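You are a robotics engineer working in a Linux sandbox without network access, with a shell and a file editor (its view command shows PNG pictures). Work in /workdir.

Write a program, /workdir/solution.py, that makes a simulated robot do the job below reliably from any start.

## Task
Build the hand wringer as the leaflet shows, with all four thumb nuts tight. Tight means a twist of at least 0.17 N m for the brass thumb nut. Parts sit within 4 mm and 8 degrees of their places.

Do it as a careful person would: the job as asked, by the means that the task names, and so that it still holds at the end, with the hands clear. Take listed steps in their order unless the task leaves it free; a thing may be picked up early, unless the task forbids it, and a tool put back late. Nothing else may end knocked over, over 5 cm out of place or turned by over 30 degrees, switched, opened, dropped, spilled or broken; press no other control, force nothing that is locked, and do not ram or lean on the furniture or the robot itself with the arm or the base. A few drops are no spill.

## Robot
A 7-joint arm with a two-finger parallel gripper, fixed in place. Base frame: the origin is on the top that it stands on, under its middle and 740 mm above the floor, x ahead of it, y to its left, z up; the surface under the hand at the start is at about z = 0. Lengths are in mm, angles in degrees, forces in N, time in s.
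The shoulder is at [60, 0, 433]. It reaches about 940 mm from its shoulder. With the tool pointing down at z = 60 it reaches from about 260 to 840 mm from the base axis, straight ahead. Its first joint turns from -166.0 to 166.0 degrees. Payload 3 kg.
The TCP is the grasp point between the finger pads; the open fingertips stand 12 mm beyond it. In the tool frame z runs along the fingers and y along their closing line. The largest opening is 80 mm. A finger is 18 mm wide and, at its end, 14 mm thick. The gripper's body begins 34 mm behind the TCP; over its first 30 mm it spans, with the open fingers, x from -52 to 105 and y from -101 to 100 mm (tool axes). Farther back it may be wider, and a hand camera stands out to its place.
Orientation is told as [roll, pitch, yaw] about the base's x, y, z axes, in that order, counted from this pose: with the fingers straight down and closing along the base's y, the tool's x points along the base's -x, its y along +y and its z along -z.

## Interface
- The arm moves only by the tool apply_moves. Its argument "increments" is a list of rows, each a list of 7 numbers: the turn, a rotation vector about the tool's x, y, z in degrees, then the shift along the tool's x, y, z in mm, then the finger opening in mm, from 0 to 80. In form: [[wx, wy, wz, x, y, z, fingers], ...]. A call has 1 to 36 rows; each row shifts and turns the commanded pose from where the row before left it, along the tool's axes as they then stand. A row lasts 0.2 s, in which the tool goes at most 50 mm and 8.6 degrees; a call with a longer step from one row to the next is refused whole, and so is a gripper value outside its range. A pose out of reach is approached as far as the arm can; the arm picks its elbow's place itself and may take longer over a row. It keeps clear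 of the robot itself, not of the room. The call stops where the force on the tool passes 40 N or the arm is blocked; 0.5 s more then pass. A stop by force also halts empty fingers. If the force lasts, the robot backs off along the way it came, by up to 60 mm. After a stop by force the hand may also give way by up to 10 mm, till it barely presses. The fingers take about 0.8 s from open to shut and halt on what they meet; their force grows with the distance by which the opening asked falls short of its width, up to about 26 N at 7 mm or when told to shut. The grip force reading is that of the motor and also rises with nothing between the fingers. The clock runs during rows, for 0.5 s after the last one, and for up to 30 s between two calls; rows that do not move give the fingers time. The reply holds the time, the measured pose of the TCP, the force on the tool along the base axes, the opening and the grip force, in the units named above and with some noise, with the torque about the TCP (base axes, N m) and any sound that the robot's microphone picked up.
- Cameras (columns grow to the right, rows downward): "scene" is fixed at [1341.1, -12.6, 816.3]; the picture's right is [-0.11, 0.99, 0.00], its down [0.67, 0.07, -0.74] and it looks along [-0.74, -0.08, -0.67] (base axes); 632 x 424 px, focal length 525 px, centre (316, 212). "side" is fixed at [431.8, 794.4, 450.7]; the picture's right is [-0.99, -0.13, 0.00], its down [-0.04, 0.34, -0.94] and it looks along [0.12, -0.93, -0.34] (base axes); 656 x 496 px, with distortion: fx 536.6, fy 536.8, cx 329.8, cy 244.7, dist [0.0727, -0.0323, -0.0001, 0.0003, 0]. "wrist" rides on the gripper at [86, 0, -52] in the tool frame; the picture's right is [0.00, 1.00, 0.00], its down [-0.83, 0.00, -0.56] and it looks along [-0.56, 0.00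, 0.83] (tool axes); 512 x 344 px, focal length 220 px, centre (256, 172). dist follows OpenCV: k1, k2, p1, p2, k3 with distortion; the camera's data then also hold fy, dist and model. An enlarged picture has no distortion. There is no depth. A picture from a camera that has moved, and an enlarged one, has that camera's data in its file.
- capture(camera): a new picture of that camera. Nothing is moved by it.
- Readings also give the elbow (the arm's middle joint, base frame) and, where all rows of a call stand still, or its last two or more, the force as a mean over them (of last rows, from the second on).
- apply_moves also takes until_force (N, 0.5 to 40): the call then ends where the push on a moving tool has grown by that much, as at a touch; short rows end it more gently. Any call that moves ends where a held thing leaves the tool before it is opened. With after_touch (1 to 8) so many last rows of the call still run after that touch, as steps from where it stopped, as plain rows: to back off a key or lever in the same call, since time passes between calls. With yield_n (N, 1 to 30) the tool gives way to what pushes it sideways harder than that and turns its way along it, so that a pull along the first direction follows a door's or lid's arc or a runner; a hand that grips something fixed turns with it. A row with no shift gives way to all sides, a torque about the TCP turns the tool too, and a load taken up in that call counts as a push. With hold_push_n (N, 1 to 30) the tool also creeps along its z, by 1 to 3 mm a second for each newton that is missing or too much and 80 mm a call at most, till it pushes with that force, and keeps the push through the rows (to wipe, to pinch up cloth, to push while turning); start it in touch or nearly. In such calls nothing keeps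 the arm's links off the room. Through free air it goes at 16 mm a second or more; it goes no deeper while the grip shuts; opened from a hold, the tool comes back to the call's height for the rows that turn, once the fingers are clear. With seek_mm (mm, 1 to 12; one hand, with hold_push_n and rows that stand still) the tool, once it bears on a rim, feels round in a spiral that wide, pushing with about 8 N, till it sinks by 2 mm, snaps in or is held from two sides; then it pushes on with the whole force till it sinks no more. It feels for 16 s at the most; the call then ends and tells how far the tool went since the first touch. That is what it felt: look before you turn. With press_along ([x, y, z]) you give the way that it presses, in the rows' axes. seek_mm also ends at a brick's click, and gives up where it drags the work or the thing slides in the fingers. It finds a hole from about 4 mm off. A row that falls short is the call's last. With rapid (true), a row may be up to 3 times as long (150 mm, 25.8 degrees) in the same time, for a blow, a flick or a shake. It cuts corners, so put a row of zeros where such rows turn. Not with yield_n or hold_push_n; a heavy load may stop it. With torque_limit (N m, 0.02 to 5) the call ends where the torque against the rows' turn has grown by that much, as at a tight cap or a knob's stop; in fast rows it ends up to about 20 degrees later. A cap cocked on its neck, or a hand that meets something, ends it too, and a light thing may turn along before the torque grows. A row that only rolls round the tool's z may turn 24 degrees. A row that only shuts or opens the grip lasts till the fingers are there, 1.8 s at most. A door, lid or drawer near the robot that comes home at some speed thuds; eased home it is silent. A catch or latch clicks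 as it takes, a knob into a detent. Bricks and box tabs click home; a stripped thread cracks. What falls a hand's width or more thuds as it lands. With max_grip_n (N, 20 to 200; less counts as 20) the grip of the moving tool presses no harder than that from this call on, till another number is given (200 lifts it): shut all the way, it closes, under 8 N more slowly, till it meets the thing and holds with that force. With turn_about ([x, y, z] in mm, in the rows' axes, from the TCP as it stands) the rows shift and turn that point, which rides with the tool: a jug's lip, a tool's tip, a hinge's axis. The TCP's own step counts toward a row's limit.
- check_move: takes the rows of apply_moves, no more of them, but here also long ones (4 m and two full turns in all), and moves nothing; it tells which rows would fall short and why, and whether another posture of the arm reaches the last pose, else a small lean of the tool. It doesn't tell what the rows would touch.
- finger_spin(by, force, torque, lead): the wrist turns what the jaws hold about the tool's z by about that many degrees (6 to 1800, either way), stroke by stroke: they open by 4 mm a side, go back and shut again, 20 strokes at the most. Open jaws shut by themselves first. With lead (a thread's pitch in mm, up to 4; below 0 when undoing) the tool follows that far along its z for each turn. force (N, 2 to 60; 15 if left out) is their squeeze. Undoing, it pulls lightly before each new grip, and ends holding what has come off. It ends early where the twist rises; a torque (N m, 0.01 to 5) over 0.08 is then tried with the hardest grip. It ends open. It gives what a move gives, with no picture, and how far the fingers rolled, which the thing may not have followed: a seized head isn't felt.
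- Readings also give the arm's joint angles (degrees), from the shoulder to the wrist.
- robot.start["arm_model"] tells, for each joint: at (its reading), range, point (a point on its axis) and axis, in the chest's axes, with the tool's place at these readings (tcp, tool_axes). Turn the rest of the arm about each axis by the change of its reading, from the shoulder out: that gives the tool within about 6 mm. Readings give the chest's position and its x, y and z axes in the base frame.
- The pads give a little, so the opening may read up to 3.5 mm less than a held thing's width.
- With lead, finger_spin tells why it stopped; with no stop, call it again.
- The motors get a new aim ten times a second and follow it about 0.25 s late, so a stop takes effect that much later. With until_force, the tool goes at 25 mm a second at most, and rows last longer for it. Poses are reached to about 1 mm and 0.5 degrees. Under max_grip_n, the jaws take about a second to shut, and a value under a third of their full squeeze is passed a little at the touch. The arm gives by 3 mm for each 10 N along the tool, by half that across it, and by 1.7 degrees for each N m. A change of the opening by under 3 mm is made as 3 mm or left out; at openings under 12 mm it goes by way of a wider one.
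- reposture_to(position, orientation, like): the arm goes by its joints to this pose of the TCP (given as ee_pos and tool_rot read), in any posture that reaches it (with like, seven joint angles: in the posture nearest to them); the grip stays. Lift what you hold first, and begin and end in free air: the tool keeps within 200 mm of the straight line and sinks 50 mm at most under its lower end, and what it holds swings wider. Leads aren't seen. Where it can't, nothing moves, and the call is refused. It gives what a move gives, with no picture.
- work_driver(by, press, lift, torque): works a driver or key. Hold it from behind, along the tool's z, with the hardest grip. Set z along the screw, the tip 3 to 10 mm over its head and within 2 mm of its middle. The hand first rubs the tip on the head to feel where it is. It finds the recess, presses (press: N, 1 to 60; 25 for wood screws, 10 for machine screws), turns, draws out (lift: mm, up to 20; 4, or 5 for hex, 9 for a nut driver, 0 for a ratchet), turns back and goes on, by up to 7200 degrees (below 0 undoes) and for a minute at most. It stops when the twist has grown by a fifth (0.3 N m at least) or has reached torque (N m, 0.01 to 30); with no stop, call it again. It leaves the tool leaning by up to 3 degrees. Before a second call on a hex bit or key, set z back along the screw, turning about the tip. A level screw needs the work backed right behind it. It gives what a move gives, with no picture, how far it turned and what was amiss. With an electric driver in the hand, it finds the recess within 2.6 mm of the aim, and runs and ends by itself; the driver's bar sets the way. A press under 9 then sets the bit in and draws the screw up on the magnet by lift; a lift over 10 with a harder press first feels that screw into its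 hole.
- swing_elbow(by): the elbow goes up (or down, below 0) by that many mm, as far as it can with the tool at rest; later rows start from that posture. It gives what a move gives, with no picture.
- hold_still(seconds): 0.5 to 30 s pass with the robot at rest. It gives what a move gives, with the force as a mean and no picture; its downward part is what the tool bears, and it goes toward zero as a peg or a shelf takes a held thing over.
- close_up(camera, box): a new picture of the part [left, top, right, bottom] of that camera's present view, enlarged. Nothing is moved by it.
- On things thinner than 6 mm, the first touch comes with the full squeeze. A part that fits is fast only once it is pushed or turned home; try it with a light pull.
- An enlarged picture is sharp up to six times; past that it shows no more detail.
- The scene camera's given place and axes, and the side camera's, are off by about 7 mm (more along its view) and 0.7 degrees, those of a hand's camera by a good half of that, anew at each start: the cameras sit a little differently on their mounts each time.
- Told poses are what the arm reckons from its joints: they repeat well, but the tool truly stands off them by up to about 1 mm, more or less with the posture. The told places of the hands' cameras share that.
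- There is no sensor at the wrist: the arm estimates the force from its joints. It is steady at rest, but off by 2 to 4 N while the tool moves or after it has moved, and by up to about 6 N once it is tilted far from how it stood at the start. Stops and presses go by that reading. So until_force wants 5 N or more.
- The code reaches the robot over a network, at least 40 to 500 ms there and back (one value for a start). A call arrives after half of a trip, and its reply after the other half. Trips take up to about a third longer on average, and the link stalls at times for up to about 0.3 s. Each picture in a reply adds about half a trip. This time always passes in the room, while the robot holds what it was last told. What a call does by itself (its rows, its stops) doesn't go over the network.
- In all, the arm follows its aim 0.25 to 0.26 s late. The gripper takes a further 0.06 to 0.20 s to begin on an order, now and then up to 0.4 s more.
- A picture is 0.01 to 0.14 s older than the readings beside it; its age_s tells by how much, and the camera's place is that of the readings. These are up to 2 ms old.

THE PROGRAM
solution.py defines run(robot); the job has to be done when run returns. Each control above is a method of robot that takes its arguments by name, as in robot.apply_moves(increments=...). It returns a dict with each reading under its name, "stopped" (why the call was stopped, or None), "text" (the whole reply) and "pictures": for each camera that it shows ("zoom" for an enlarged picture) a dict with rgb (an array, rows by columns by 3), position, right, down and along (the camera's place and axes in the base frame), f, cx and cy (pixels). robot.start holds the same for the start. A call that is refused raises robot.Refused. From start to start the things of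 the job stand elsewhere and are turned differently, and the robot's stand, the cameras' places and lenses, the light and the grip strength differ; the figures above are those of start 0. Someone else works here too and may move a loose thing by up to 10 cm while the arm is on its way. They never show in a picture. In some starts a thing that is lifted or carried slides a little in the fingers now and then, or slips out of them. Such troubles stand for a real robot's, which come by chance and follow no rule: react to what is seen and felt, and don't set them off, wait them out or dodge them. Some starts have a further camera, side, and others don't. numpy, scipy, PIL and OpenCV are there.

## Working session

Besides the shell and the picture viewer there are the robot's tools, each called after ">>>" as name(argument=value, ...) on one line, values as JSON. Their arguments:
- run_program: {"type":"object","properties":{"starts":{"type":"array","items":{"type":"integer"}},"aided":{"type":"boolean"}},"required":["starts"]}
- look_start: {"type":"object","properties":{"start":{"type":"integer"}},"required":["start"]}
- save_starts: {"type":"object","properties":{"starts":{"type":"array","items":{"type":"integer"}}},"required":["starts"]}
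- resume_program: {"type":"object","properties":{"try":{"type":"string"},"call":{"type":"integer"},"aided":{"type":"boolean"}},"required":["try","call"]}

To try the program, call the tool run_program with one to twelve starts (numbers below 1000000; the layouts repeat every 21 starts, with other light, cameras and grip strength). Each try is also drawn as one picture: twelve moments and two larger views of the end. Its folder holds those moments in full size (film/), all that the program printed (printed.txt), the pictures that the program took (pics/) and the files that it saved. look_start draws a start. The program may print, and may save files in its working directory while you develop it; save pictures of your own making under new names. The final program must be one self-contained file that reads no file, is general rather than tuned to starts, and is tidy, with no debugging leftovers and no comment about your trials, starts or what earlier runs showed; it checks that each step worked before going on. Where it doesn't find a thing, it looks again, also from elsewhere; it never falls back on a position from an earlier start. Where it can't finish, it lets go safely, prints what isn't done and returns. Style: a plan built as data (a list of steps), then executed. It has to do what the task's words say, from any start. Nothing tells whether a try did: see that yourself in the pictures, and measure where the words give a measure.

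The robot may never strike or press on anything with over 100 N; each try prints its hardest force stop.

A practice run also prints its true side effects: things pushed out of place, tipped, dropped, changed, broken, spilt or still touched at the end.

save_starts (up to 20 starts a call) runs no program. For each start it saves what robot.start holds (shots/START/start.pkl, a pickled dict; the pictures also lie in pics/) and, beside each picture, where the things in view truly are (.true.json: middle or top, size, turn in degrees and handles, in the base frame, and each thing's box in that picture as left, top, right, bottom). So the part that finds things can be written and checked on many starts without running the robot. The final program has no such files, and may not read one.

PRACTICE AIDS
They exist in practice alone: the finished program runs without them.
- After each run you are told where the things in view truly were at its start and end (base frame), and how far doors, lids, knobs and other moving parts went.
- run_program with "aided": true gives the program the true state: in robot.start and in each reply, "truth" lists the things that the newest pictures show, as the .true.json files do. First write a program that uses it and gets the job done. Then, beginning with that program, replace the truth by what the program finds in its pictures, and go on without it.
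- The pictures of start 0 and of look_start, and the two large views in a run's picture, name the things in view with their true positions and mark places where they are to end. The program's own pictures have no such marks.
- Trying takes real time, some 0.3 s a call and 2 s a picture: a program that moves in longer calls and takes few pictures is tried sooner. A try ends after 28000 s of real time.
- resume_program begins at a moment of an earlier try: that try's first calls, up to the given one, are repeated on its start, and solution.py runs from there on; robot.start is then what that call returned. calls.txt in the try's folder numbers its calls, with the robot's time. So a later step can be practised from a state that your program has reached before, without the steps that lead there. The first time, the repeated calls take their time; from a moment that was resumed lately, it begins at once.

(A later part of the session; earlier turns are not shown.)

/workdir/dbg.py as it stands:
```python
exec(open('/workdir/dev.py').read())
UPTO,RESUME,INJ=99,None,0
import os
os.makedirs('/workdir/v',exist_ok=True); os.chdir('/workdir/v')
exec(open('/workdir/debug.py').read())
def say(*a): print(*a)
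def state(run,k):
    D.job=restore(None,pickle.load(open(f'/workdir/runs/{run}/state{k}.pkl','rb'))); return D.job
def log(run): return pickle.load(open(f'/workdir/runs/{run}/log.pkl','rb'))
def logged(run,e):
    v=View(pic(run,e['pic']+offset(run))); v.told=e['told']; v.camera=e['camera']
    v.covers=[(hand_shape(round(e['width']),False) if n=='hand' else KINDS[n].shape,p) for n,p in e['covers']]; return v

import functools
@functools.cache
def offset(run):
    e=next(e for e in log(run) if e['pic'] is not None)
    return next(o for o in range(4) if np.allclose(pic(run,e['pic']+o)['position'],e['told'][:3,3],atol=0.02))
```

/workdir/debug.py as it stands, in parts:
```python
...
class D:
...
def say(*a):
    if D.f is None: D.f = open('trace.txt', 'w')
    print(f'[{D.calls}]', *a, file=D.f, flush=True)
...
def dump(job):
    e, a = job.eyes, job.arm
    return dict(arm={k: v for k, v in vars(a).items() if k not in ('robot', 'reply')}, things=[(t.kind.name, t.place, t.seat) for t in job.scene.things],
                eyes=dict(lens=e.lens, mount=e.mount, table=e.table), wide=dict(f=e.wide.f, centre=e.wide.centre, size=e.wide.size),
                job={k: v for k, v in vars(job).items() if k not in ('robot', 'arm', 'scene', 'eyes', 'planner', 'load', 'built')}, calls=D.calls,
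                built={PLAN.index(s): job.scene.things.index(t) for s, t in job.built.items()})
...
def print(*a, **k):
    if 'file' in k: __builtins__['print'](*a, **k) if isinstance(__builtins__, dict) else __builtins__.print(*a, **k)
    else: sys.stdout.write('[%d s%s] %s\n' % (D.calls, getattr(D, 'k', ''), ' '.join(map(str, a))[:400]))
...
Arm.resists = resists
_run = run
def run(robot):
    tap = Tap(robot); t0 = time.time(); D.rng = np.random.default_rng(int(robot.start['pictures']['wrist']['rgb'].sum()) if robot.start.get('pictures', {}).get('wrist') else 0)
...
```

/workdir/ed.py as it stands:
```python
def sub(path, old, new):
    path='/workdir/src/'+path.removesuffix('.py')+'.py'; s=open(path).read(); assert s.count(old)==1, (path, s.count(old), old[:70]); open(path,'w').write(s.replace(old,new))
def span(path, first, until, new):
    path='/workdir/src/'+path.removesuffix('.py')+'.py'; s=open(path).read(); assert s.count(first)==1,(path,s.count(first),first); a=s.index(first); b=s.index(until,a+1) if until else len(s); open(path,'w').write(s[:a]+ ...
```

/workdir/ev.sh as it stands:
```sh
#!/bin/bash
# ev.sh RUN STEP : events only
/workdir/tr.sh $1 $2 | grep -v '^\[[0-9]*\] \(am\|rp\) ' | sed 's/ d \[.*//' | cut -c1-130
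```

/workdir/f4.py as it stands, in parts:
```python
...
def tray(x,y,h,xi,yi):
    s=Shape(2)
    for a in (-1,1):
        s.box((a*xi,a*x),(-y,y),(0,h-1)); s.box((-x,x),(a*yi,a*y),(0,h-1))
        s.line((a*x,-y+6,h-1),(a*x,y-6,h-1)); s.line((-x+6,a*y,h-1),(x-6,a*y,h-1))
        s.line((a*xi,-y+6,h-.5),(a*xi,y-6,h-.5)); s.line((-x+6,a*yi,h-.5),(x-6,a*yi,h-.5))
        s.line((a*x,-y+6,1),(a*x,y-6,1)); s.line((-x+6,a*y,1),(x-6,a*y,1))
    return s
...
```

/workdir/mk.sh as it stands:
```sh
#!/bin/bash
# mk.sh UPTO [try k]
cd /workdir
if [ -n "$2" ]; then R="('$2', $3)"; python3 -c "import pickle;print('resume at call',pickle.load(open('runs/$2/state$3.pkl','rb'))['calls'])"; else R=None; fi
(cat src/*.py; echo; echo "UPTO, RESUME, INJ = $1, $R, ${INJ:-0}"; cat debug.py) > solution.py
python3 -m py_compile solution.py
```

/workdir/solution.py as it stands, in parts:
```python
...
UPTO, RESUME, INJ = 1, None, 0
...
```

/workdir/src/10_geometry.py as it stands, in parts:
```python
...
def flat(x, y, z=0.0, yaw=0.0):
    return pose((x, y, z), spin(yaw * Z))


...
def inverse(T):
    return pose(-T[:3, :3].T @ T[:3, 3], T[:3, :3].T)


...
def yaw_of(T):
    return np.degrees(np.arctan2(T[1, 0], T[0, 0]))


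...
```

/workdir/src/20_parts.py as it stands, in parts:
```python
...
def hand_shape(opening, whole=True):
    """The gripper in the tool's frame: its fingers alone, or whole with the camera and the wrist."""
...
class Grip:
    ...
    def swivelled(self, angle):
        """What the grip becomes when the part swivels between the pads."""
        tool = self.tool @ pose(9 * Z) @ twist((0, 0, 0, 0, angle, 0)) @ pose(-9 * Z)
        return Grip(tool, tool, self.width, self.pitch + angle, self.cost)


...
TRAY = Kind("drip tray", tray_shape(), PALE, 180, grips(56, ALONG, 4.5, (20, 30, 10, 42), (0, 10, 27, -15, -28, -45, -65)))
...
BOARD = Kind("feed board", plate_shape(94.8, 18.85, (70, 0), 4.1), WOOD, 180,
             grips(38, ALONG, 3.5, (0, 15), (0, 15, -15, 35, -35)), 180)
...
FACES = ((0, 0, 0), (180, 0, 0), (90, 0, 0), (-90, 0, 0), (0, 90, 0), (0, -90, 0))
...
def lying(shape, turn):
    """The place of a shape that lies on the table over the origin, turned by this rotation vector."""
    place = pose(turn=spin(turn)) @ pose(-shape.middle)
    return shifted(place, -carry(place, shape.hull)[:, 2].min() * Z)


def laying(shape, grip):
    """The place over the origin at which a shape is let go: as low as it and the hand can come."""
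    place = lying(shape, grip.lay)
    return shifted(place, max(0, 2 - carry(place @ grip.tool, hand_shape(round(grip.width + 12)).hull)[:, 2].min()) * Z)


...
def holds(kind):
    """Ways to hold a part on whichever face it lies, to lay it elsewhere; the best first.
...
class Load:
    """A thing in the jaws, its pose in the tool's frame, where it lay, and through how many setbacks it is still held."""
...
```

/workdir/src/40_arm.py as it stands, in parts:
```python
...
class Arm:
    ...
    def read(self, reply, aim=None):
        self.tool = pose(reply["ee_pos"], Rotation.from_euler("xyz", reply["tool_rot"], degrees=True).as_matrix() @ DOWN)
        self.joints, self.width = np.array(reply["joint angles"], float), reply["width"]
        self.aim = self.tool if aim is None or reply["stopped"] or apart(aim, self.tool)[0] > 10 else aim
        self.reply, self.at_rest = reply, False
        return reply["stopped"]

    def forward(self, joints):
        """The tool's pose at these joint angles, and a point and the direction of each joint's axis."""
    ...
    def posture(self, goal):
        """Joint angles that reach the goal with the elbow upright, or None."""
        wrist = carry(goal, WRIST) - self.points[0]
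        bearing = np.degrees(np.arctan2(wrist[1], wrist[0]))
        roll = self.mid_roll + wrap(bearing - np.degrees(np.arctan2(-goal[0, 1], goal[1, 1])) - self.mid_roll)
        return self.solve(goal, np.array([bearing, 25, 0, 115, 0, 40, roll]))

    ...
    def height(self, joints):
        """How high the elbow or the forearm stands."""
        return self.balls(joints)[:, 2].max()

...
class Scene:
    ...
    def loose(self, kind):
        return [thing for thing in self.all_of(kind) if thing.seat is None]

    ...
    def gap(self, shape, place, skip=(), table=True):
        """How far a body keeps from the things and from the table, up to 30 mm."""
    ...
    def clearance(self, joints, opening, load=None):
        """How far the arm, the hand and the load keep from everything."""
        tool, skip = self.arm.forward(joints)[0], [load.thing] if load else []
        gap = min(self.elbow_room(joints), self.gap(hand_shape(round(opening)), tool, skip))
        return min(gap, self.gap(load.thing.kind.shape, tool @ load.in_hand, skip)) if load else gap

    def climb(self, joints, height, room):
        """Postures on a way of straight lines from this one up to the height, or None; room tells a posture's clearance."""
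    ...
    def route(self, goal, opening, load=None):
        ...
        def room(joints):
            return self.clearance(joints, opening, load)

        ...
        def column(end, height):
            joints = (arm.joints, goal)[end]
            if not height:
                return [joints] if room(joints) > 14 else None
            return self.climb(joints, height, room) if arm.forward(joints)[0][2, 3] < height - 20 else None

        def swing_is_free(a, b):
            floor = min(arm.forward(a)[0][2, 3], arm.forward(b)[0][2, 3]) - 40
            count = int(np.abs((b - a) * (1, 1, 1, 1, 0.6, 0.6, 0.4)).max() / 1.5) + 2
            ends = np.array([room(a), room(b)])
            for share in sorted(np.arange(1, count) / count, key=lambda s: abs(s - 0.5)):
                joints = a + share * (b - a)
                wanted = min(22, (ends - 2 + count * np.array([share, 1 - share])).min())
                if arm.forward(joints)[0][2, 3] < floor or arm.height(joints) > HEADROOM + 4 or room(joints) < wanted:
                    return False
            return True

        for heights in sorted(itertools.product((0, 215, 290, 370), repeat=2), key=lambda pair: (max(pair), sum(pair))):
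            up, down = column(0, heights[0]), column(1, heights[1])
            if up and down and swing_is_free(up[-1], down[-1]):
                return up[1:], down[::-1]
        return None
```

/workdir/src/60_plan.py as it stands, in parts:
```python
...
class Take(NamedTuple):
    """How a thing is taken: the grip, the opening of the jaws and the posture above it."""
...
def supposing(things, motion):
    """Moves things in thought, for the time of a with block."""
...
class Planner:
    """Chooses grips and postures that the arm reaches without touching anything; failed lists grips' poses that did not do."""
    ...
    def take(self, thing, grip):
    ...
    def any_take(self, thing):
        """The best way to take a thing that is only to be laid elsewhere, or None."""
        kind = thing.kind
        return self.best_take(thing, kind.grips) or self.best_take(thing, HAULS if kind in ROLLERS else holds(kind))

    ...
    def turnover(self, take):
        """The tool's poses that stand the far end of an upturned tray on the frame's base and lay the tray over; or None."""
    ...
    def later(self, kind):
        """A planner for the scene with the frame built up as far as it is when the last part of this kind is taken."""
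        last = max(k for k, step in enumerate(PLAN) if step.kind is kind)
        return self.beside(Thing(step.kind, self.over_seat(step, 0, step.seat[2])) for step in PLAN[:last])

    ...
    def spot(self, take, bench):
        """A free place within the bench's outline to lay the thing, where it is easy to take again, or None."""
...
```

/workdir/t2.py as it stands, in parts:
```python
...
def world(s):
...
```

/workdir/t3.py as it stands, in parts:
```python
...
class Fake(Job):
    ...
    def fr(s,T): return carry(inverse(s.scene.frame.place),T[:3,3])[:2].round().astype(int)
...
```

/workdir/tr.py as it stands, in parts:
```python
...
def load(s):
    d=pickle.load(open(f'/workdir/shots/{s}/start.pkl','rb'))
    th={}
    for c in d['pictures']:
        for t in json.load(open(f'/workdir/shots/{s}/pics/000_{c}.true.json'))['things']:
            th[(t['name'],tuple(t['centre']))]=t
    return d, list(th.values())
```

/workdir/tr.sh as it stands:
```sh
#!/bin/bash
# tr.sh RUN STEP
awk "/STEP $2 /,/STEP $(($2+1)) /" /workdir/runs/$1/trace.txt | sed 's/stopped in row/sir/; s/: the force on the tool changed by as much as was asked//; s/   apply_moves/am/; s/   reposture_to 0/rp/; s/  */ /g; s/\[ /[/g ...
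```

```bash
cd /workdir; ./mk.sh 1 049_start50 0; sed -n '90,93p' runs/049_start50/calls.txt
```

```text
resume at call 24
90 136.9 s apply_moves
91 137.8 s apply_moves
92 139.6 s apply_moves
93 141.5 s reposture_to
```

>>> resume_program(try="049_start50", call=92, aided=true)

```text
start 50: the program ran to its end; ended at 946 s after 446 calls; force stops 0; side effects: none; picture: runs/053_start50/film.png
truly, at the start (base frame, mm): wringer frame middle [556.0, -265.0, 75.0], turned 134.0 degrees; drip tray middle [249.0, 47.0, 7.0], turned -128.0 degrees; crank roller middle [757.0, -487.0, 40.0], turned -144.0 degrees; top roller middle [737.0, -413.0, 40.0], turned -144.0 degrees; lower block middle [532.0, 33.0, 7.0], turned 127.0 degrees; upper block middle [559.0, -90.0, 11.0], turned 171.0 degrees; rubber buffer middle [461.0, -29.0, 8.0], turned 137.0 degrees; cheek yoke middle [383.0, -11.0, 5.0], turned -113.0 degrees; feed board middle [740.0, -150.0, 5.0], turned 133.0 degrees; lower block middle [467.0, 95.0, 7.0], turned 140.0 degrees; upper block middle [427.0, -132.0, 11.0], turned 102.0 degrees; rubber buffer middle [387.0, 124.0, 8.0], turned 104.0 degrees; cheek yoke middle [375.0, -82.0, 5.0], turned -143.0 degrees; feed board middle [707.0, -229.0, 5.0], turned 128.0 degrees; brass thumb nut middle [377.0, -162.0, 7.0], turned 132.0 degrees; brass thumb nut middle [333.0, -128.0, 7.0], turned 160.0 degrees
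truly, at the end (base frame, mm): wringer frame middle [556.0, -265.0, 75.0], turned 134.0 degrees; drip tray middle [766.0, -235.0, 13.0], turned 123.0 degrees; crank roller middle [757.0, -487.0, 40.0], turned -144.0 degrees; top roller middle [737.0, -413.0, 40.0], turned -144.0 degrees; lower block middle [532.0, 33.0, 7.0], turned 127.0 degrees; upper block middle [559.0, -90.0, 11.0], turned 171.0 degrees; rubber buffer middle [461.0, -29.0, 8.0], turned 137.0 degrees; cheek yoke middle [383.0, -11.0, 5.0], turned -113.0 degrees; feed board middle [762.0, -150.0, 5.0], turned 131.0 degrees; lower block middle [467.0, 95.0, 7.0], turned 140.0 degrees; upper block middle [431.0, -74.0, 11.0], turned -135.0 degrees; rubber buffer middle [387.0, 124.0, 8.0], turned 104.0 degrees; cheek yoke middle [375.0, -82.0, 5.0], turned -143.0 degrees; feed board middle [759.0, -229.0, 5.0], turned 122.0 degrees; brass thumb nut middle [377.0, -162.0, 7.0], turned 132.0 degrees; brass thumb nut middle [333.0, -128.0, 7.0], turned 160.0 degrees
[116 s0] Setback: the arm can't get at the drip tray.
[344 s0] Setback: there is no free way for the arm.
[359 s0] Setback: there is no free way for the arm.
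[374 s0] Setback: there is no free way for the arm.
[389 s0] Setback: there is no free way for the arm.
[404 s0] Setback: there is no free way for the arm.
[419 s0] Setback: there is no free way for the arm.
[434 s0] Setback: there is no free way for the arm.
[449 s0] Setback: there is no free way for the arm.
[464 s0] Setback: there is no free way for the arm.
[464 s0] GAVE UP
[470 s0] calls 470 real 569
```

```bash
cd /workdir; ./tr.sh 053_start50 0 | sed -n '/^\[116\] SETB/,/^\[360\]/p' | grep -v "fit [0-9]* \(feed\|yoke\|rubber\|lower\|upper\|thumb\|top\|crank\)" | grep "examine\|truth drip\|SETB\|am 1 \|am [0-9]* 25\|drip tray pic" | sed 's/ F \[[^]]*\]//; s/ d \[.*//' | cut -c1-130 | head -70
```

```text
[116] SETBACK the arm can't get at the drip tray
[128] examine 66 drip tray 3 score 0.96 [546.2 -256.6 28.9] up [-0. 0.4 -0.92] 4s
[128] truth drip tray [546.0, -256.0, 28.0] tilt 156
[137] examine 67 crank roller 3 score -0.14 [427.7 -366.3 55.6] up [0.03 0. 1. ] 3s
[149] examine 68 crank roller 3 score 0.55 [779.7 -470.9 40.2] up [0. -0. 1.] 3s
[150] am 1 t343 [794. -421. 257.2] [0. 35.2 87.3] w 0.0 g 25.3 q [-25 69 2 40 -39 62 -95] 
[154] fit 69 drip tray pic 71 score 0.91 at [547.7 -254.7 34.62] yaw -56.3
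[155] am 1 t351 [528.1 -268.1 122.1] [-0.1 0. 75.3] w 0.0 g 25.0 q [-31 32 1 127 -1 21 -104] 
[171] examine 70 drip tray 3 score 0.95 [545.9 -256.7 28.8] up [0. 0.39 -0.92] 4s
[171] truth drip tray [546.0, -257.0, 28.0] tilt 156
[175] fit 71 drip tray pic 76 score 0.92 at [548.05 -255.43 34.27] yaw -56.4
[176] am 1 t399 [539.8 -278.2 264. ] [0. 20.1 31.9] w 0.0 g 25.1 q [-23 20 -3 117 -19 56 -45] 
[179] fit 72 drip tray pic 77 score 0.91 at [547.86 -254.81 34.46] yaw -56.5
[180] am 1 t404 [532.4 -274.8 122. ] [0.2 0.1 75. ] w 0.0 g 24.9 q [-31 33 1 126 -1 22 -104] 
[196] examine 73 drip tray 3 score 0.95 [547.8 -259.4 28.9] up [-0.01 0.35 -0.94] 4s
[196] truth drip tray [548.0, -259.0, 28.0] tilt 159
[200] fit 74 drip tray pic 82 score 0.92 at [549.84 -257.89 34.52] yaw -56.4
[201] am 1 t445 [540. -278.2 263.4] [-0.1 20. 32. ] w 68.2 g 0.0 q [-25 20 -1 117 -20 56 -45] 
[204] fit 75 drip tray pic 83 score 0.90 at [549.87 -257.52 34.88] yaw -56.3
[207] am 1 t456 [544.5 -244.1 41. ] [21.1 13.5 129.1] w 55.4 g 32.0 q [-19 46 -6 117 -53 26 -99] 
[208] am 7 25 t458 [543.9 -243.9 70.9] [21.1 13.5 129. ] w 55.4 g 32.3 q [-20 41 -5 119 -52 28 -102] 
[214] am 1 t471 [698.3 -219. 29.5] [-0.1 15.1 127.6] w 61.4 g 0.1 q [-16 58 -4 97 -23 14 -124] 
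[225] examine 76 drip tray 3 score 0.96 [706.7 -231. 17.8] up [0. 0.03 -1. ] 3s
[225] truth drip tray [707.0, -231.0, 17.0] tilt 180
[229] fit 77 drip tray pic 88 score 0.91 at [707.04 -230.62 24.17] yaw -52.3
[230] am 1 t506 [739.8 -209.8 263.8] [-0.1 20. -138.7] w 0.0 g 25.0 q [-19 35 -1 96 27 42 100] 
[234] fit 78 drip tray pic 89 score 0.91 at [707.14 -230.77 24. ] yaw -52.3
[235] am 1 t515 [700.5 -256.5 102. ] [0.2 0. 0. ] w 0.0 g 25.4 q [-22 52 0 90 0 38 -22] 
[250] examine 79 drip tray 3 score 0.88 [720.9 -232.2 12.8] up [-0.05 0.02 -1. ] 3s
[250] truth drip tray [721.0, -232.0, 12.0] tilt 177
[254] am 1 t557 [782.8 -282.1 263.7] [0. 19.9 129.1] w 0.0 g 25.2 q [-19 44 -1 84 -16 36 -138] 
[257] fit 80 drip tray pic 94 score 0.82 at [720.89 -232.32 19.49] yaw -52.0
[258] am 1 t563 [656. -171.7 101.5] [0. 0.2 0.1] w 0.0 g 25.5 q [-16 43 0 108 0 29 -16] 
[274] examine 81 drip tray 3 score 0.88 [735.1 -230.7 13.6] up [-0.05 0.01 -1. ] 3s
[274] truth drip tray [736.0, -231.0, 13.0] tilt 177
[278] fit 82 drip tray pic 99 score 0.88 at [735.66 -230.93 20.59] yaw -55.8
[279] am 1 t609 [784. -239. 264.2] [0.1 19.9 132.4] w 0.0 g 25.1 q [-18 41 1 88 -18 35 -136] 
[282] fit 83 drip tray pic 100 score 0.83 at [735.26 -230.66 20.06] yaw -55.7
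[283] am 1 t615 [682.9 -160.7 102. ] [-0.1 -0.2 0.2] w 0.0 g 25.1 q [-14 46 -1 103 1 31 -15] 
[298] examine 84 drip tray 3 score 0.84 [751.5 -232.9 14.9] up [-0.05 -0.05 -1. ] 3s
[298] truth drip tray [752.0, -233.0, 14.0] tilt 175
[302] fit 85 drip tray pic 105 score 0.90 at [751.55 -233.45 20.84] yaw -57.5
[303] am 1 t657 [734.3 -220. 264. ] [0. 20. 43.5] w 0.0 g 24.7 q [-14 46 0 73 -17 73 -50] 
[306] fit 86 drip tray pic 106 score 0.77 at [751.72 -233.18 21.03] yaw -57.4
[307] am 1 t660 [724.2 -147.4 103.9] [0.2 -0.1 0. ] w 0.0 g 24.6 q [-13 51 1 93 -1 37 -12] 
[322] examine 87 drip tray 3 score 0.87 [767.5 -234.3 14.9] up [-0.05 -0.04 -1. ] 3s
[322] truth drip tray [768.0, -234.0, 14.0] tilt 175
[327] fit 89 drip tray pic 112 score 0.92 at [767.22 -234.86 20.97] yaw -59.0
[336] examine 90 feed board 3 score 0.90 [761.4 -150.4 5.3] up [0. -0.01 1. ] 3s
[337] am 1 t712 [749.8 -223.3 191.7] [0.2 0. 78.1] w 68.2 g 0.1 q [-19 48 1 82 -1 50 -95] 
[340] fit 91 drip tray pic 116 score 0.81 at [766.46 -232.79 21.68] yaw -58.9
[343] am 1 t726 [728.2 -170.1 29.6] [2.4 -26.2 -60. ] w 55.7 g 32.0 q [-13 60 -3 91 -61 16 102] 
[344] am 7 25 t728 [727.5 -169.6 59.3] [2.4 -26.1 -60. ] w 55.7 g 31.4 q [-14 56 -2 95 -60 17 100] 
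[344] SETBACK there is no free way for the arm
[349] am 1 t737 [728.3 -169.8 28. ] [2.4 -26.2 -60. ] w 60.5 g 0.0 q [-12 60 -4 91 -59 15 102] 
[352] am 1 t742 [697.5 -127. 134. ] [2.5 -26.2 -60. ] w 67.4 g 0.1 q [-10 41 -2 109 -59 19 103] 
[355] fit 92 drip tray pic 117 score 0.84 at [766.09 -235.18 21.65] yaw -58.2
[358] am 1 t752 [733.3 -183.2 27.5] [2.2 -11.9 -59. ] w 55.4 g 31.4 q [-14 62 -1 89 -17 20 59] 
[359] am 6 25 t754 [733.2 -183.7 57.2] [2.2 -11.8 -59. ] w 55.4 g 31.2 q [-15 57 -1 92 -17 22 59] 
[359] SETBACK there is no free way for the arm
```

```bash
cd /workdir; cat > q4.py <<'E'
from t3 import *
import t3
job=Fake(*world(8)[:2]); arm,scene,pl=job.arm,job.scene,job.planner; tray=scene.loose(TRAY)[0]
print([ (b.place[:3,3],yaw_of(b.place)) for b in scene.loose(BOARD)])
tray.place=flat(707,-231,10,127.7)@lying(TRAY.shape,FACES[1])
tk=pl.any_take(tray); print(tk and (tk.grip.pitch,tk.grip.tool[:3,3],tk.grip.swivel,tk.cost))
for g in holds(TRAY):
    if g.swivel and g.cost<66:
        tool=tray.place@g.tool; print(g.pitch,g.tool[0,3].round(),'gap',round(float(scene.gap(hand_shape(68),tool,[tray])),1),'take',bool(pl.take(tray,g)),'turn',bool(pl.turnover(Take(0,tray,g,0,0))))
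p=pl.spot(tk,job.bench); print('spot',p if p is None else job.fr(p))
g=next(g for g in holds(TRAY) if g.swivel and g.pitch==-15); load=Load(tray,inverse(g.tool),g)
tools=pl.turnover(Take(0,tray,g,0,0)); goal=arm.posture(tools[0]); print(goal.round(), tools[0][:3,3])
arm.joints=np.array([-15,57,-1,92,-17,22,59.]); room=lambda q: scene.clearance(q,56,load)
for h in (215,290,370):
    cs=[scene.climb(q,h,room) for q in (arm.joints,goal)]
    print(h,[None if c is None else c[-1].round() for c in cs])
    if all(cs): print([(round(float(room(q))),round(arm.forward(q)[0][2,3]),round(arm.height(q))) for q in np.linspace(cs[0][-1],cs[1][-1],12)])
E
export OMP_NUM_THREADS=1 OPENBLAS_NUM_THREADS=1; python3 q4.py
```

```text
[(array([ 740., -151.,    0.]), np.float64(133.0)), (array([ 707., -229.,    0.]), np.float64(128.0))]
(-15, array([62.  ,  0.  , -3.42]), -140, np.float64(64.5772590637207))
-15 -62.0 gap -9.4 take False turn True
-15 62.0 gap 6.7 take True turn True
-29 -74.0 gap -10.1 take False turn True
-29 74.0 gap 5.7 take False turn True
-15 -74.0 gap -10.5 take False turn True
-15 74.0 gap 5.7 take True turn True
-15 -62.0 gap -10.1 take False turn True
-15 62.0 gap 8.1 take True turn True
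spot [ -45 -212]
[-10.  59.   0.  85. -60. 110. -31.] [ 539.57 -281.86  188.87]
215 [array([-15.,  37.,   0., 100., -13.,  33.,  55.]), array([-10.,  55.,   0.,  87., -60., 111., -32.])]
[(30, 215, 633), (30, 192, 626), (30, 174, 619), (30, 161, 611), (30, 152, 603), (25, 148, 595), (16, 150, 587), (-1, 155, 579), (-1, 165, 570), (13, 179, 562), (18, 196, 554), (30, 215, 545)]
290 [array([-15.,  30.,   0., 100., -11.,  40.,  52.]), array([-10.,  46.,   0.,  92., -61., 113., -36.])]
[(30, 290, 665), (30, 268, 659), (30, 250, 653), (30, 236, 647), (30, 228, 640), (30, 224, 634), (30, 225, 628), (10, 231, 621), (21, 241, 614), (30, 255, 607), (30, 271, 600), (30, 290, 593)]
370 [array([-15.,  24.,   0.,  97., -10.,  49.,  50.]), array([ -9.,  37.,   0.,  95., -63., 116., -41.])]
[(30, 370, 704), (30, 348, 697), (30, 330, 690), (30, 317, 684), (30, 308, 677), (30, 305, 670), (30, 306, 662), (30, 312, 655), (30, 322, 650), (30, 335, 645), (30, 352, 640), (30, 370, 634)]
```

```bash
cd /workdir; cat > e5.py <<'E'
from ed import *
sub('40_arm','''        def swing_is_free(a, b):
            floor = min(arm.forward(a)[0][2, 3], arm.forward(b)[0][2, 3]) - 40
''','''        def swing_is_free(a, b, sag):
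            floor = min(arm.forward(a)[0][2, 3], arm.forward(b)[0][2, 3]) - sag
''')
sub('40_arm','''        for heights in sorted(itertools.product((0, 215, 290, 370), repeat=2), key=lambda pair: (max(pair), sum(pair))):
            up, down = column(0, heights[0]), column(1, heights[1])
            if up and down and swing_is_free(up[-1], down[-1]):
''','''        pairs = sorted(itertools.product((0, 215, 290, 370), repeat=2), key=lambda pair: (max(pair), sum(pair)))
        for sag, heights in itertools.product((40, 120), pairs):
            up, down = column(0, heights[0]), column(1, heights[1])
            if up and down and swing_is_free(up[-1], down[-1], sag):
''')
s=open('debug.py').read()
s=s.replace("_run = run\n","""_itw = Planner.in_the_way
def itw(self, *a):
    pickle.dump(dump(D.job), open(f'stateR{D.calls}.pkl', 'wb')); r = _itw(self, *a); say('in_the_way', r and r.kind.name); return r
if __name__ != 'x' and UPTO != 99: Planner.in_the_way = itw
_run = run
""")
open('debug.py','w').write(s)
E
python3 e5.py; ./mk.sh 1 049_start50 0
```

```text
resume at call 24
```

>>> resume_program(try="049_start50", call=92, aided=true)

```text
start 50: the program ran to its end; ended at 1097 s after 527 calls; force stops 0; side effects: none; picture: runs/054_start50/film.png
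truly, at the start (base frame, mm): wringer frame middle [556.0, -265.0, 75.0], turned 134.0 degrees; drip tray middle [249.0, 47.0, 7.0], turned -128.0 degrees; crank roller middle [757.0, -487.0, 40.0], turned -144.0 degrees; top roller middle [737.0, -413.0, 40.0], turned -144.0 degrees; lower block middle [532.0, 33.0, 7.0], turned 127.0 degrees; upper block middle [559.0, -90.0, 11.0], turned 171.0 degrees; rubber buffer middle [461.0, -29.0, 8.0], turned 137.0 degrees; cheek yoke middle [383.0, -11.0, 5.0], turned -113.0 degrees; feed board middle [740.0, -150.0, 5.0], turned 133.0 degrees; lower block middle [467.0, 95.0, 7.0], turned 140.0 degrees; upper block middle [427.0, -132.0, 11.0], turned 102.0 degrees; rubber buffer middle [387.0, 124.0, 8.0], turned 104.0 degrees; cheek yoke middle [375.0, -82.0, 5.0], turned -143.0 degrees; feed board middle [707.0, -229.0, 5.0], turned 128.0 degrees; brass thumb nut middle [377.0, -162.0, 7.0], turned 132.0 degrees; brass thumb nut middle [333.0, -128.0, 7.0], turned 160.0 degrees
truly, at the end (base frame, mm): wringer frame middle [556.0, -265.0, 75.0], turned 134.0 degrees; drip tray middle [555.0, -265.0, 17.0], turned -46.0 degrees; crank roller middle [757.0, -487.0, 40.0], turned -144.0 degrees; top roller middle [737.0, -413.0, 40.0], turned -144.0 degrees; lower block middle [532.0, 33.0, 7.0], turned 127.0 degrees; upper block middle [559.0, -90.0, 11.0], turned 171.0 degrees; rubber buffer middle [461.0, -29.0, 8.0], turned 137.0 degrees; cheek yoke middle [383.0, -11.0, 5.0], turned -113.0 degrees; feed board middle [744.0, -151.0, 5.0], turned 133.0 degrees; lower block middle [467.0, 95.0, 7.0], turned 140.0 degrees; upper block middle [431.0, -74.0, 11.0], turned -135.0 degrees; rubber buffer middle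 [387.0, 124.0, 8.0], turned 104.0 degrees; cheek yoke middle [375.0, -82.0, 5.0], turned -143.0 degrees; feed board middle [736.0, -223.0, 5.0], turned 124.0 degrees; brass thumb nut middle [377.0, -162.0, 7.0], turned 132.0 degrees; brass thumb nut middle [333.0, -128.0, 7.0], turned 160.0 degrees
[117 s0] Setback: the arm can't get at the drip tray.
[488 s0] Setback: the arm can't get at the drip tray.
[551 s1] calls 551 real 674
```

```bash
cd /workdir; ./ev.sh 054_start50 0 | sed -n '/^\[117\] SETB/,$p' | grep "examine\|SETB\|in_the" | cut -c1-110; ls runs/054_start50/stateR*
```

```text
[117] SETBACK the arm can't get at the drip tray
[129] examine 68 drip tray 3 score 0.95 [545.8 -256.6 28.6] up [-0. 0.4 -0.92] 3s
[138] examine 69 crank roller 3 score 0.17 [568.9 -270.1 36.3] up [0.22 0.01 0.98] 3s
[147] examine 70 crank roller 3 score 0.09 [504.2 -323.8 29.7] up [0.16 0. 0.99] 3s
[156] examine 71 crank roller 3 score -0.16 [336.4 -297.7 36.8] up [-0.16 0. 0.99] 3s
[162] SETBACK the camera can't be brought there
[162] examine 72 crank roller 2 score 0.62 [779.7 -470.8 40.3] up [-0. 0. 1.] 2s
[162] in_the_way None
[184] examine 74 drip tray 3 score 0.96 [546.4 -257.4 29.2] up [0. 0.39 -0.92] 4s
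[188] in_the_way None
[209] examine 77 drip tray 3 score 0.95 [546.7 -258.1 29. ] up [0. 0.39 -0.92] 4s
[213] in_the_way None
[234] examine 80 drip tray 3 score 0.95 [547.9 -259.7 28.9] up [-0.01 0.36 -0.93] 4s
[238] in_the_way drip tray
[259] examine 83 drip tray 3 score 0.85 [545.9 -261.8 20.7] up [0. 0.11 -0.99] 4s
[289] examine 86 drip tray 3 score 0.95 [705.4 -229.5 17.8] up [0. 0.02 -1. ] 3s
[293] in_the_way drip tray
[314] examine 89 drip tray 3 score 0.90 [715.4 -230.8 12.9] up [-0.05 0.02 -1. ] 4s
[317] in_the_way drip tray
[337] examine 91 drip tray 3 score 0.94 [706.3 -222.9 13.1] up [-0.05 0.02 -1. ] 3s
[341] in_the_way drip tray
[361] examine 94 drip tray 3 score 0.90 [719.5 -224. 13.2] up [-0.05 0.02 -1. ] 3s
[365] in_the_way drip tray
[386] examine 97 drip tray 3 score 0.90 [727.5 -225.2 13. ] up [-0.05 0.02 -1. ] 2s
[390] in_the_way drip tray
[411] examine 100 drip tray 3 score 0.86 [743.5 -228.1 15.1] up [-0.05 -0.04 -1. ] 2s
[415] in_the_way drip tray
[435] examine 103 drip tray 3 score 0.81 [754.4 -231.2 18.1] up [0. 0.03 -1. ] 3s
[449] examine 106 feed board 3 score 0.87 [744. -150.6 5.6] up [0. 0. 1.] 3s
[449] in_the_way drip tray
[484] examine 108 drip tray 3 score 0.80 [755.1 -164.1 17.7] up [-0. 0.06 1. ] 3s
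[488] SETBACK the arm can't get at the drip tray
[501] examine 111 drip tray 3 score 0.66 [755. -164. 15.1] up [0. 0.25 0.97] 3s
[510] examine 112 feed board 3 score 0.80 [736.1 -223.8 5.7] up [0. 0.02 1. ] 3s
[522] examine 113 drip tray 3 score 0.82 [755.1 -164.1 16.9] up [0. 0. 1.] 3s
runs/054_start50/stateR117.pkl
runs/054_start50/stateR162.pkl
runs/054_start50/stateR188.pkl
runs/054_start50/stateR213.pkl
runs/054_start50/stateR238.pkl
runs/054_start50/stateR293.pkl
runs/054_start50/stateR317.pkl
runs/054_start50/stateR341.pkl
runs/054_start50/stateR365.pkl
runs/054_start50/stateR390.pkl
runs/054_start50/stateR415.pkl
runs/054_start50/stateR449.pkl
```

```bash
cd /workdir; cat > q5.py <<'E'
__name__='x'
exec(open('/workdir/dbg.py').read())
job=state('054_start50','R293'); arm,scene,pl=job.arm,job.scene,job.planner; tray=scene.loose(TRAY)[0]
print([(t.kind.name[:5],t.place[:3,3].round().astype(int).tolist()) for t in scene.things if t.kind.size>100])
tk=pl.any_take(tray); print(tk.grip.pitch,tk.grip.tool[:3,3],tk.grip.swivel,tk.cost)
grip=tk.grip.swivelled(tk.grip.swivel); lay=laying(TRAY.shape,grip); later=pl.later(TRAY)
for b in scene.loose(BOARD):
  for yaw in (0,180):
    place=b.place@flat(0,0,10,yaw)
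    print(yaw,'gap',later.scene.gap(TRAY.shape,place,[tray,*scene.loose(BOARD)],table=False))
    with supposing([tray],place@lay@inverse(tray.place)): d=pl.take(tray,grip); print('  down',d and d.cost,grip.cost)
    with supposing([tray],place@lying(TRAY.shape,FACES[0])@inverse(tray.place)): print('  again',[(g.pitch,g.cost,round(t.cost)) for g in TRAY.grips if g.cost<12 and (t:=later.take(tray,g))])
E
export OMP_NUM_THREADS=1 OPENBLAS_NUM_THREADS=1; python3 q5.py | cut -c1-300
```

```text
[293 s] [('stand', [0, 0, 0]), ('frame', [556, -266, 0]), ('leafl', [321, -242, 0]), ('feed ', [707, -230, 0]), ('top r', [737, -413, 40]), ('feed ', [790, -464, 0]), ('crank', [780, -471, 40]), ('rack', [758, -442, 0]), ('drip ', [706, -230, 24])]
[293 s] -15 [-62.     0.    -3.42] -140 60.75
[293 s] 0 gap 23.703068
[293 s]   down None 60.75
[293 s]   again [(20, 0.0, 4), (20, 10.0, 24), (10, 10.0, 19)]
[293 s] 180 gap 23.703068
[293 s]   down None 60.75
[293 s]   again [(20, 0.0, 4), (20, 10.0, 24), (10, 10.0, 19)]
[293 s] 0 gap -1.0
[293 s]   down None 60.75
[293 s]   again []
[293 s] 180 gap -1.0
[293 s]   down None 60.75
[293 s]   again []
```

```bash
cd /workdir; ./ev.sh 054_start50 0 | head -48 | grep "board\|roller\|tray" | cut -c1-110;  ./ev.sh 049_start50 0 | head -48 | grep "board\|roller\|tray" | cut -c1-110
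```

```text
[24] STEP 0 drip tray at (0, 0) real 0
[28] fit 0 top roller pic 1 score 0.78 at [736.96 -412.87 40.48] yaw 36.4
[29] fit 1 feed board pic 2 score 0.93 at [739.78 -150.85 0.04] yaw -47.3
[30] fit 2 feed board pic 3 score 0.91 at [706.56 -229.58 0.07] yaw -52.5
[31] fit 3 drip tray pic 4 score 0.14 at [682.1 34.56 -0.09] yaw -45.1
[31] fit 4 crank roller pic 4 score 0.17 at [657.81 -35.34 39.86] yaw -132.8
[32] fit 5 drip tray pic 5 score 0.11 at [912.65 -248.44 0.06] yaw -2.6
[32] fit 6 crank roller pic 5 score 0.20 at [873.77 -210.89 40.09] yaw 179.5
[42] fit 16 top roller pic 13 score 0.81 at [736.56 -412.89 39.83] yaw 36.4
[43] fit 17 feed board pic 14 score 0.57 at [789.5 -463.9 0.41] yaw 36.2
[57] fit 30 drip tray pic 26 score 0.38 at [626.82 -214.1 0.04] yaw -52.2
[57] fit 31 crank roller pic 26 score 0.26 at [608.01 -154.07 40.36] yaw -112.7
[69] fit 42 drip tray pic 36 score 0.61 at [768.53 -520.47 -0.04] yaw 36.2
[69] fit 43 crank roller pic 36 score 0.78 at [779.74 -470.86 40.5 ] yaw -143.6
[70] fit 44 drip tray pic 37 score 0.15 at [751.91 -94.67 -0.02] yaw -47.5
[70] fit 45 crank roller pic 37 score 0.19 at [795.48 -36.82 39.53] yaw -135.1
[71] fit 46 drip tray pic 38 score 0.12 at [897.36 -185.11 -0.02] yaw -44.9
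[24] STEP 0 drip tray at (0, 0) real 48
[28] fit 11 feed board pic 9 score 0.94 at [706.15 -229.39 0.27] yaw -52.4
[29] fit 12 feed board pic 10 score 0.74 at [739.55 -150.61 0.02] yaw -47.4
[45] fit 30 top roller pic 24 score 0.78 at [736.77 -412.85 39.85] yaw 36.4
[46] fit 31 drip tray pic 25 score 0.50 at [772.81 -483.83 -0.07] yaw 36.4
[46] fit 32 crank roller pic 25 score 0.85 at [779.54 -470.82 39.98] yaw -143.6
[52] fit 35 drip tray pic 29 score 0.77 at [248.45 47.32 -0.05] yaw 51.6
[81] fit 43 drip tray pic 36 score 0.90 at [248.49 47.19 0.24] yaw 51.7
[89] INJECT drip tray up 0 over True
[91] SETBACK the drip tray has slipped out of the jaws
[96] fit 45 drip tray pic 38 score 0.26 at [554.37 -265.52 11.7 ] yaw 134.3
[96] inspect drip tray [0.26 1.06 0.27]
[100] fit 47 drip tray pic 40 score 0.27 at [556.61 -263.28 11.26] yaw 134.1
[100] inspect drip tray [0.27 2.13 0.34]
[104] fit 49 drip tray pic 42 score 0.29 at [556.57 -264.78 14.25] yaw 134.2
[104] inspect drip tray [0.29 3.17 0.49]
[116] examine 50 drip tray 3 score 0.95 [545.6 -256.5 29. ] up [0. 0.39 -0.92] 13s
[116] truth drip tray [546.0, -256.0, 28.0] tilt 156
```

```bash
cd /workdir; cat > q6.py <<'E'
import glob,re,pickle,collections,numpy as np
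T=collections.defaultdict(list);Fa=collections.defaultdict(list)
names={'yoke':'cheek yoke','thumb nut':'brass thumb nut'}
for d in sorted(glob.glob('runs/04*_*')+glob.glob('runs/05[0-2]_*')):
    try: L=open(d+'/trace.txt').read().split('\n'); tr=pickle.load(open(d+'/truths.pkl','rb'))
    except Exception: continue
    if not any('calibrate' in l for l in L): continue
    on=False
    for l in L:
        if 'STEP 0' in l: on=True
        elif on and 'apply_moves' in l: break
        m=re.match(r'\[(\d+)\] fit \d+ (.*) pic \d+ score (\S+) at \[\s*(\S+)\s+(\S+)',l)
        if on and m:
            c=int(m[1]); p=np.array([float(m[4]),float(m[5])]); ts=[t for cc,tt in tr if cc<=c+1 for t in tt if t['name']==names.get(m[2],m[2])]
            ok=any(np.linalg.norm(np.array(t['centre'][:2])-p)<(34 if 'crank' in m[2] else 8) for t in ts)
            (T if ok else Fa)[m[2]].append((float(m[3]),d[5:]))
for k in T: 
    a=sorted(s for s,_ in T[k]); print(k,len(a),'true low',a[:6],'p10 %.2f'%np.percentile(a,10),'| false high',sorted(Fa[k],reverse=True)[:4])
E
python3 q6.py | sed "s/'//g; s/start/s/g"
```

```text
feed board 81 true low [0.38, 0.71, 0.73, 0.73, 0.73, 0.74] p10 0.74 | false high []
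yoke 82 true low [0.78, 0.78, 0.79, 0.79, 0.79, 0.8] p10 0.81 | false high [(0.32, 048_s1), (0.29, 049_s43), (0.21, 051_s1), (0.18, 043_s1)]
rubber buffer 80 true low [0.76, 0.76, 0.76, 0.77, 0.77, 0.78] p10 0.79 | false high []
lower block 89 true low [0.43, 0.69, 0.71, 0.72, 0.72, 0.72] p10 0.74 | false high [(0.42, 049_s46), (0.34, 049_s46), (0.31, 043_s34), (0.3, 048_s12)]
upper block 80 true low [0.7, 0.7, 0.7, 0.71, 0.72, 0.72] p10 0.74 | false high [(0.33, 048_s3), (0.32, 043_s20), (0.31, 043_s13), (0.29, 048_s13)]
top roller 43 true low [0.74, 0.74, 0.77, 0.77, 0.77, 0.78] p10 0.77 | false high []
crank roller 41 true low [0.65, 0.7, 0.75, 0.75, 0.76, 0.76] p10 0.76 | false high [(0.37, 049_s48), (0.35, 049_s42), (0.29, 049_s42), (0.25, 048_s26)]
drip tray 41 true low [0.68, 0.71, 0.72, 0.72, 0.73, 0.74] p10 0.73 | false high [(0.76, 048_s31), (0.68, 048_s25), (0.67, 043_s17), (0.63, 049_s43)]
thumb nut 81 true low [0.65, 0.65, 0.66, 0.67, 0.68, 0.69] p10 0.72 | false high [(0.94, 049_s47), (0.93, 049_s43), (0.93, 043_s8), (0.93, 043_s5)]
```

```bash
cd /workdir; for r in 048_start31 048_start25 043_start17; do grep -m6 "fit.*\(drip tray\|crank roller\).*score 0.[4-9]" runs/$r/trace.txt | sed 's/ d \[.*//' | head -5; echo; done
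```

```text
[46] fit 28 drip tray pic 25 score 0.59 at [806.23 206.71  -0.06] yaw 83.4
[46] fit 29 crank roller pic 25 score 0.81 at [803.38 220.11  39.93] yaw -96.7
[50] fit 30 drip tray pic 27 score 0.76 at [101.53 275.28  -0.16] yaw 83.2
[58] fit 35 drip tray pic 33 score 0.88 at [102.48 287.45  -0.08] yaw 83.4
[62] fit 36 drip tray pic 34 score 0.90 at [102.08 287.35   0.03] yaw 83.4

[45] fit 30 drip tray pic 24 score 0.68 at [ 726.46 -450.06    0.18] yaw 36.8
[45] fit 31 crank roller pic 24 score 0.79 at [ 728.02 -441.53   39.8 ] yaw -143.5
[51] fit 34 drip tray pic 28 score 0.77 at [214.5   84.07   0.02] yaw 47.2
[58] fit 39 drip tray pic 32 score 0.91 at [214.61  83.72   0.27] yaw 47.2
[73] fit 40 drip tray pic 33 score 0.93 at [ 688.66 -143.04   10.26] yaw -136.5

[45] fit 27 drip tray pic 24 score 0.67 at [ 743.18 -414.09   -0.11] yaw 73.6
[45] fit 28 crank roller pic 24 score 0.75 at [ 747.33 -408.19   39.75] yaw -106.1
[49] fit 29 drip tray pic 26 score 0.81 at [212.35 130.21   0.29] yaw 41.0
[95] fit 38 drip tray pic 35 score 0.91 at [213.07 129.92   0.62] yaw 41.1
[110] fit 39 drip tray pic 36 score 0.91 at [ 646.25 -116.83   10.36] yaw -39.7
```

```bash
cd /workdir; ls; wc -l src/*.py; cat mk.sh
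```

```text
__pycache__
ba1.py
c1.py
c2.py
dbg.py
debug.py
dev.py
e1.py
e2.py
e3.py
e4.py
e5.py
e6.py
e7.py
e8.py
e9.py
ed.py
ev.sh
f1.py
f2.py
f3.py
f4.py
f5.py
f6.py
f7.py
f8.py
geo.py
grid.py
kin.py
leaf.pkl
lib0.py
mk.sh
mkp.sh
mont.py
o1.txt
o2.txt
pics
probe.py
q1.py
q2.py
q3.py
q4.py
q5.py
q6.py
runs
s1.py
shots
showlog.py
sl.py
solution.py
src
src_bak1
src_bak2
src_bak3
src_bak4
src_bak5
src_bak6
src_bak7
src_bak8
src_bak9
start0
t1.py
t2.py
t3.py
t4.py
t5.py
t6.py
t7.py
t8.py
t9.py
t_v.py
tmp_run.py
tr.py
tr.sh
v
x1.py
   254 src/10_geometry.py
   314 src/20_parts.py
   235 src/30_vision.py
   307 src/40_arm.py
   329 src/50_eyes.py
   330 src/60_plan.py
   543 src/70_job.py
  2312 total
#!/bin/bash
# mk.sh UPTO [try k]
cd /workdir
if [ -n "$2" ]; then R="('$2', $3)"; python3 -c "import pickle;print('resume at call',pickle.load(open('runs/$2/state$3.pkl','rb'))['calls'])"; else R=None; fi
(cat src/*.py; echo; echo "UPTO, RESUME, INJ = $1, $R, ${INJ:-0}"; cat debug.py) > solution.py
python3 -m py_compile solution.py
```

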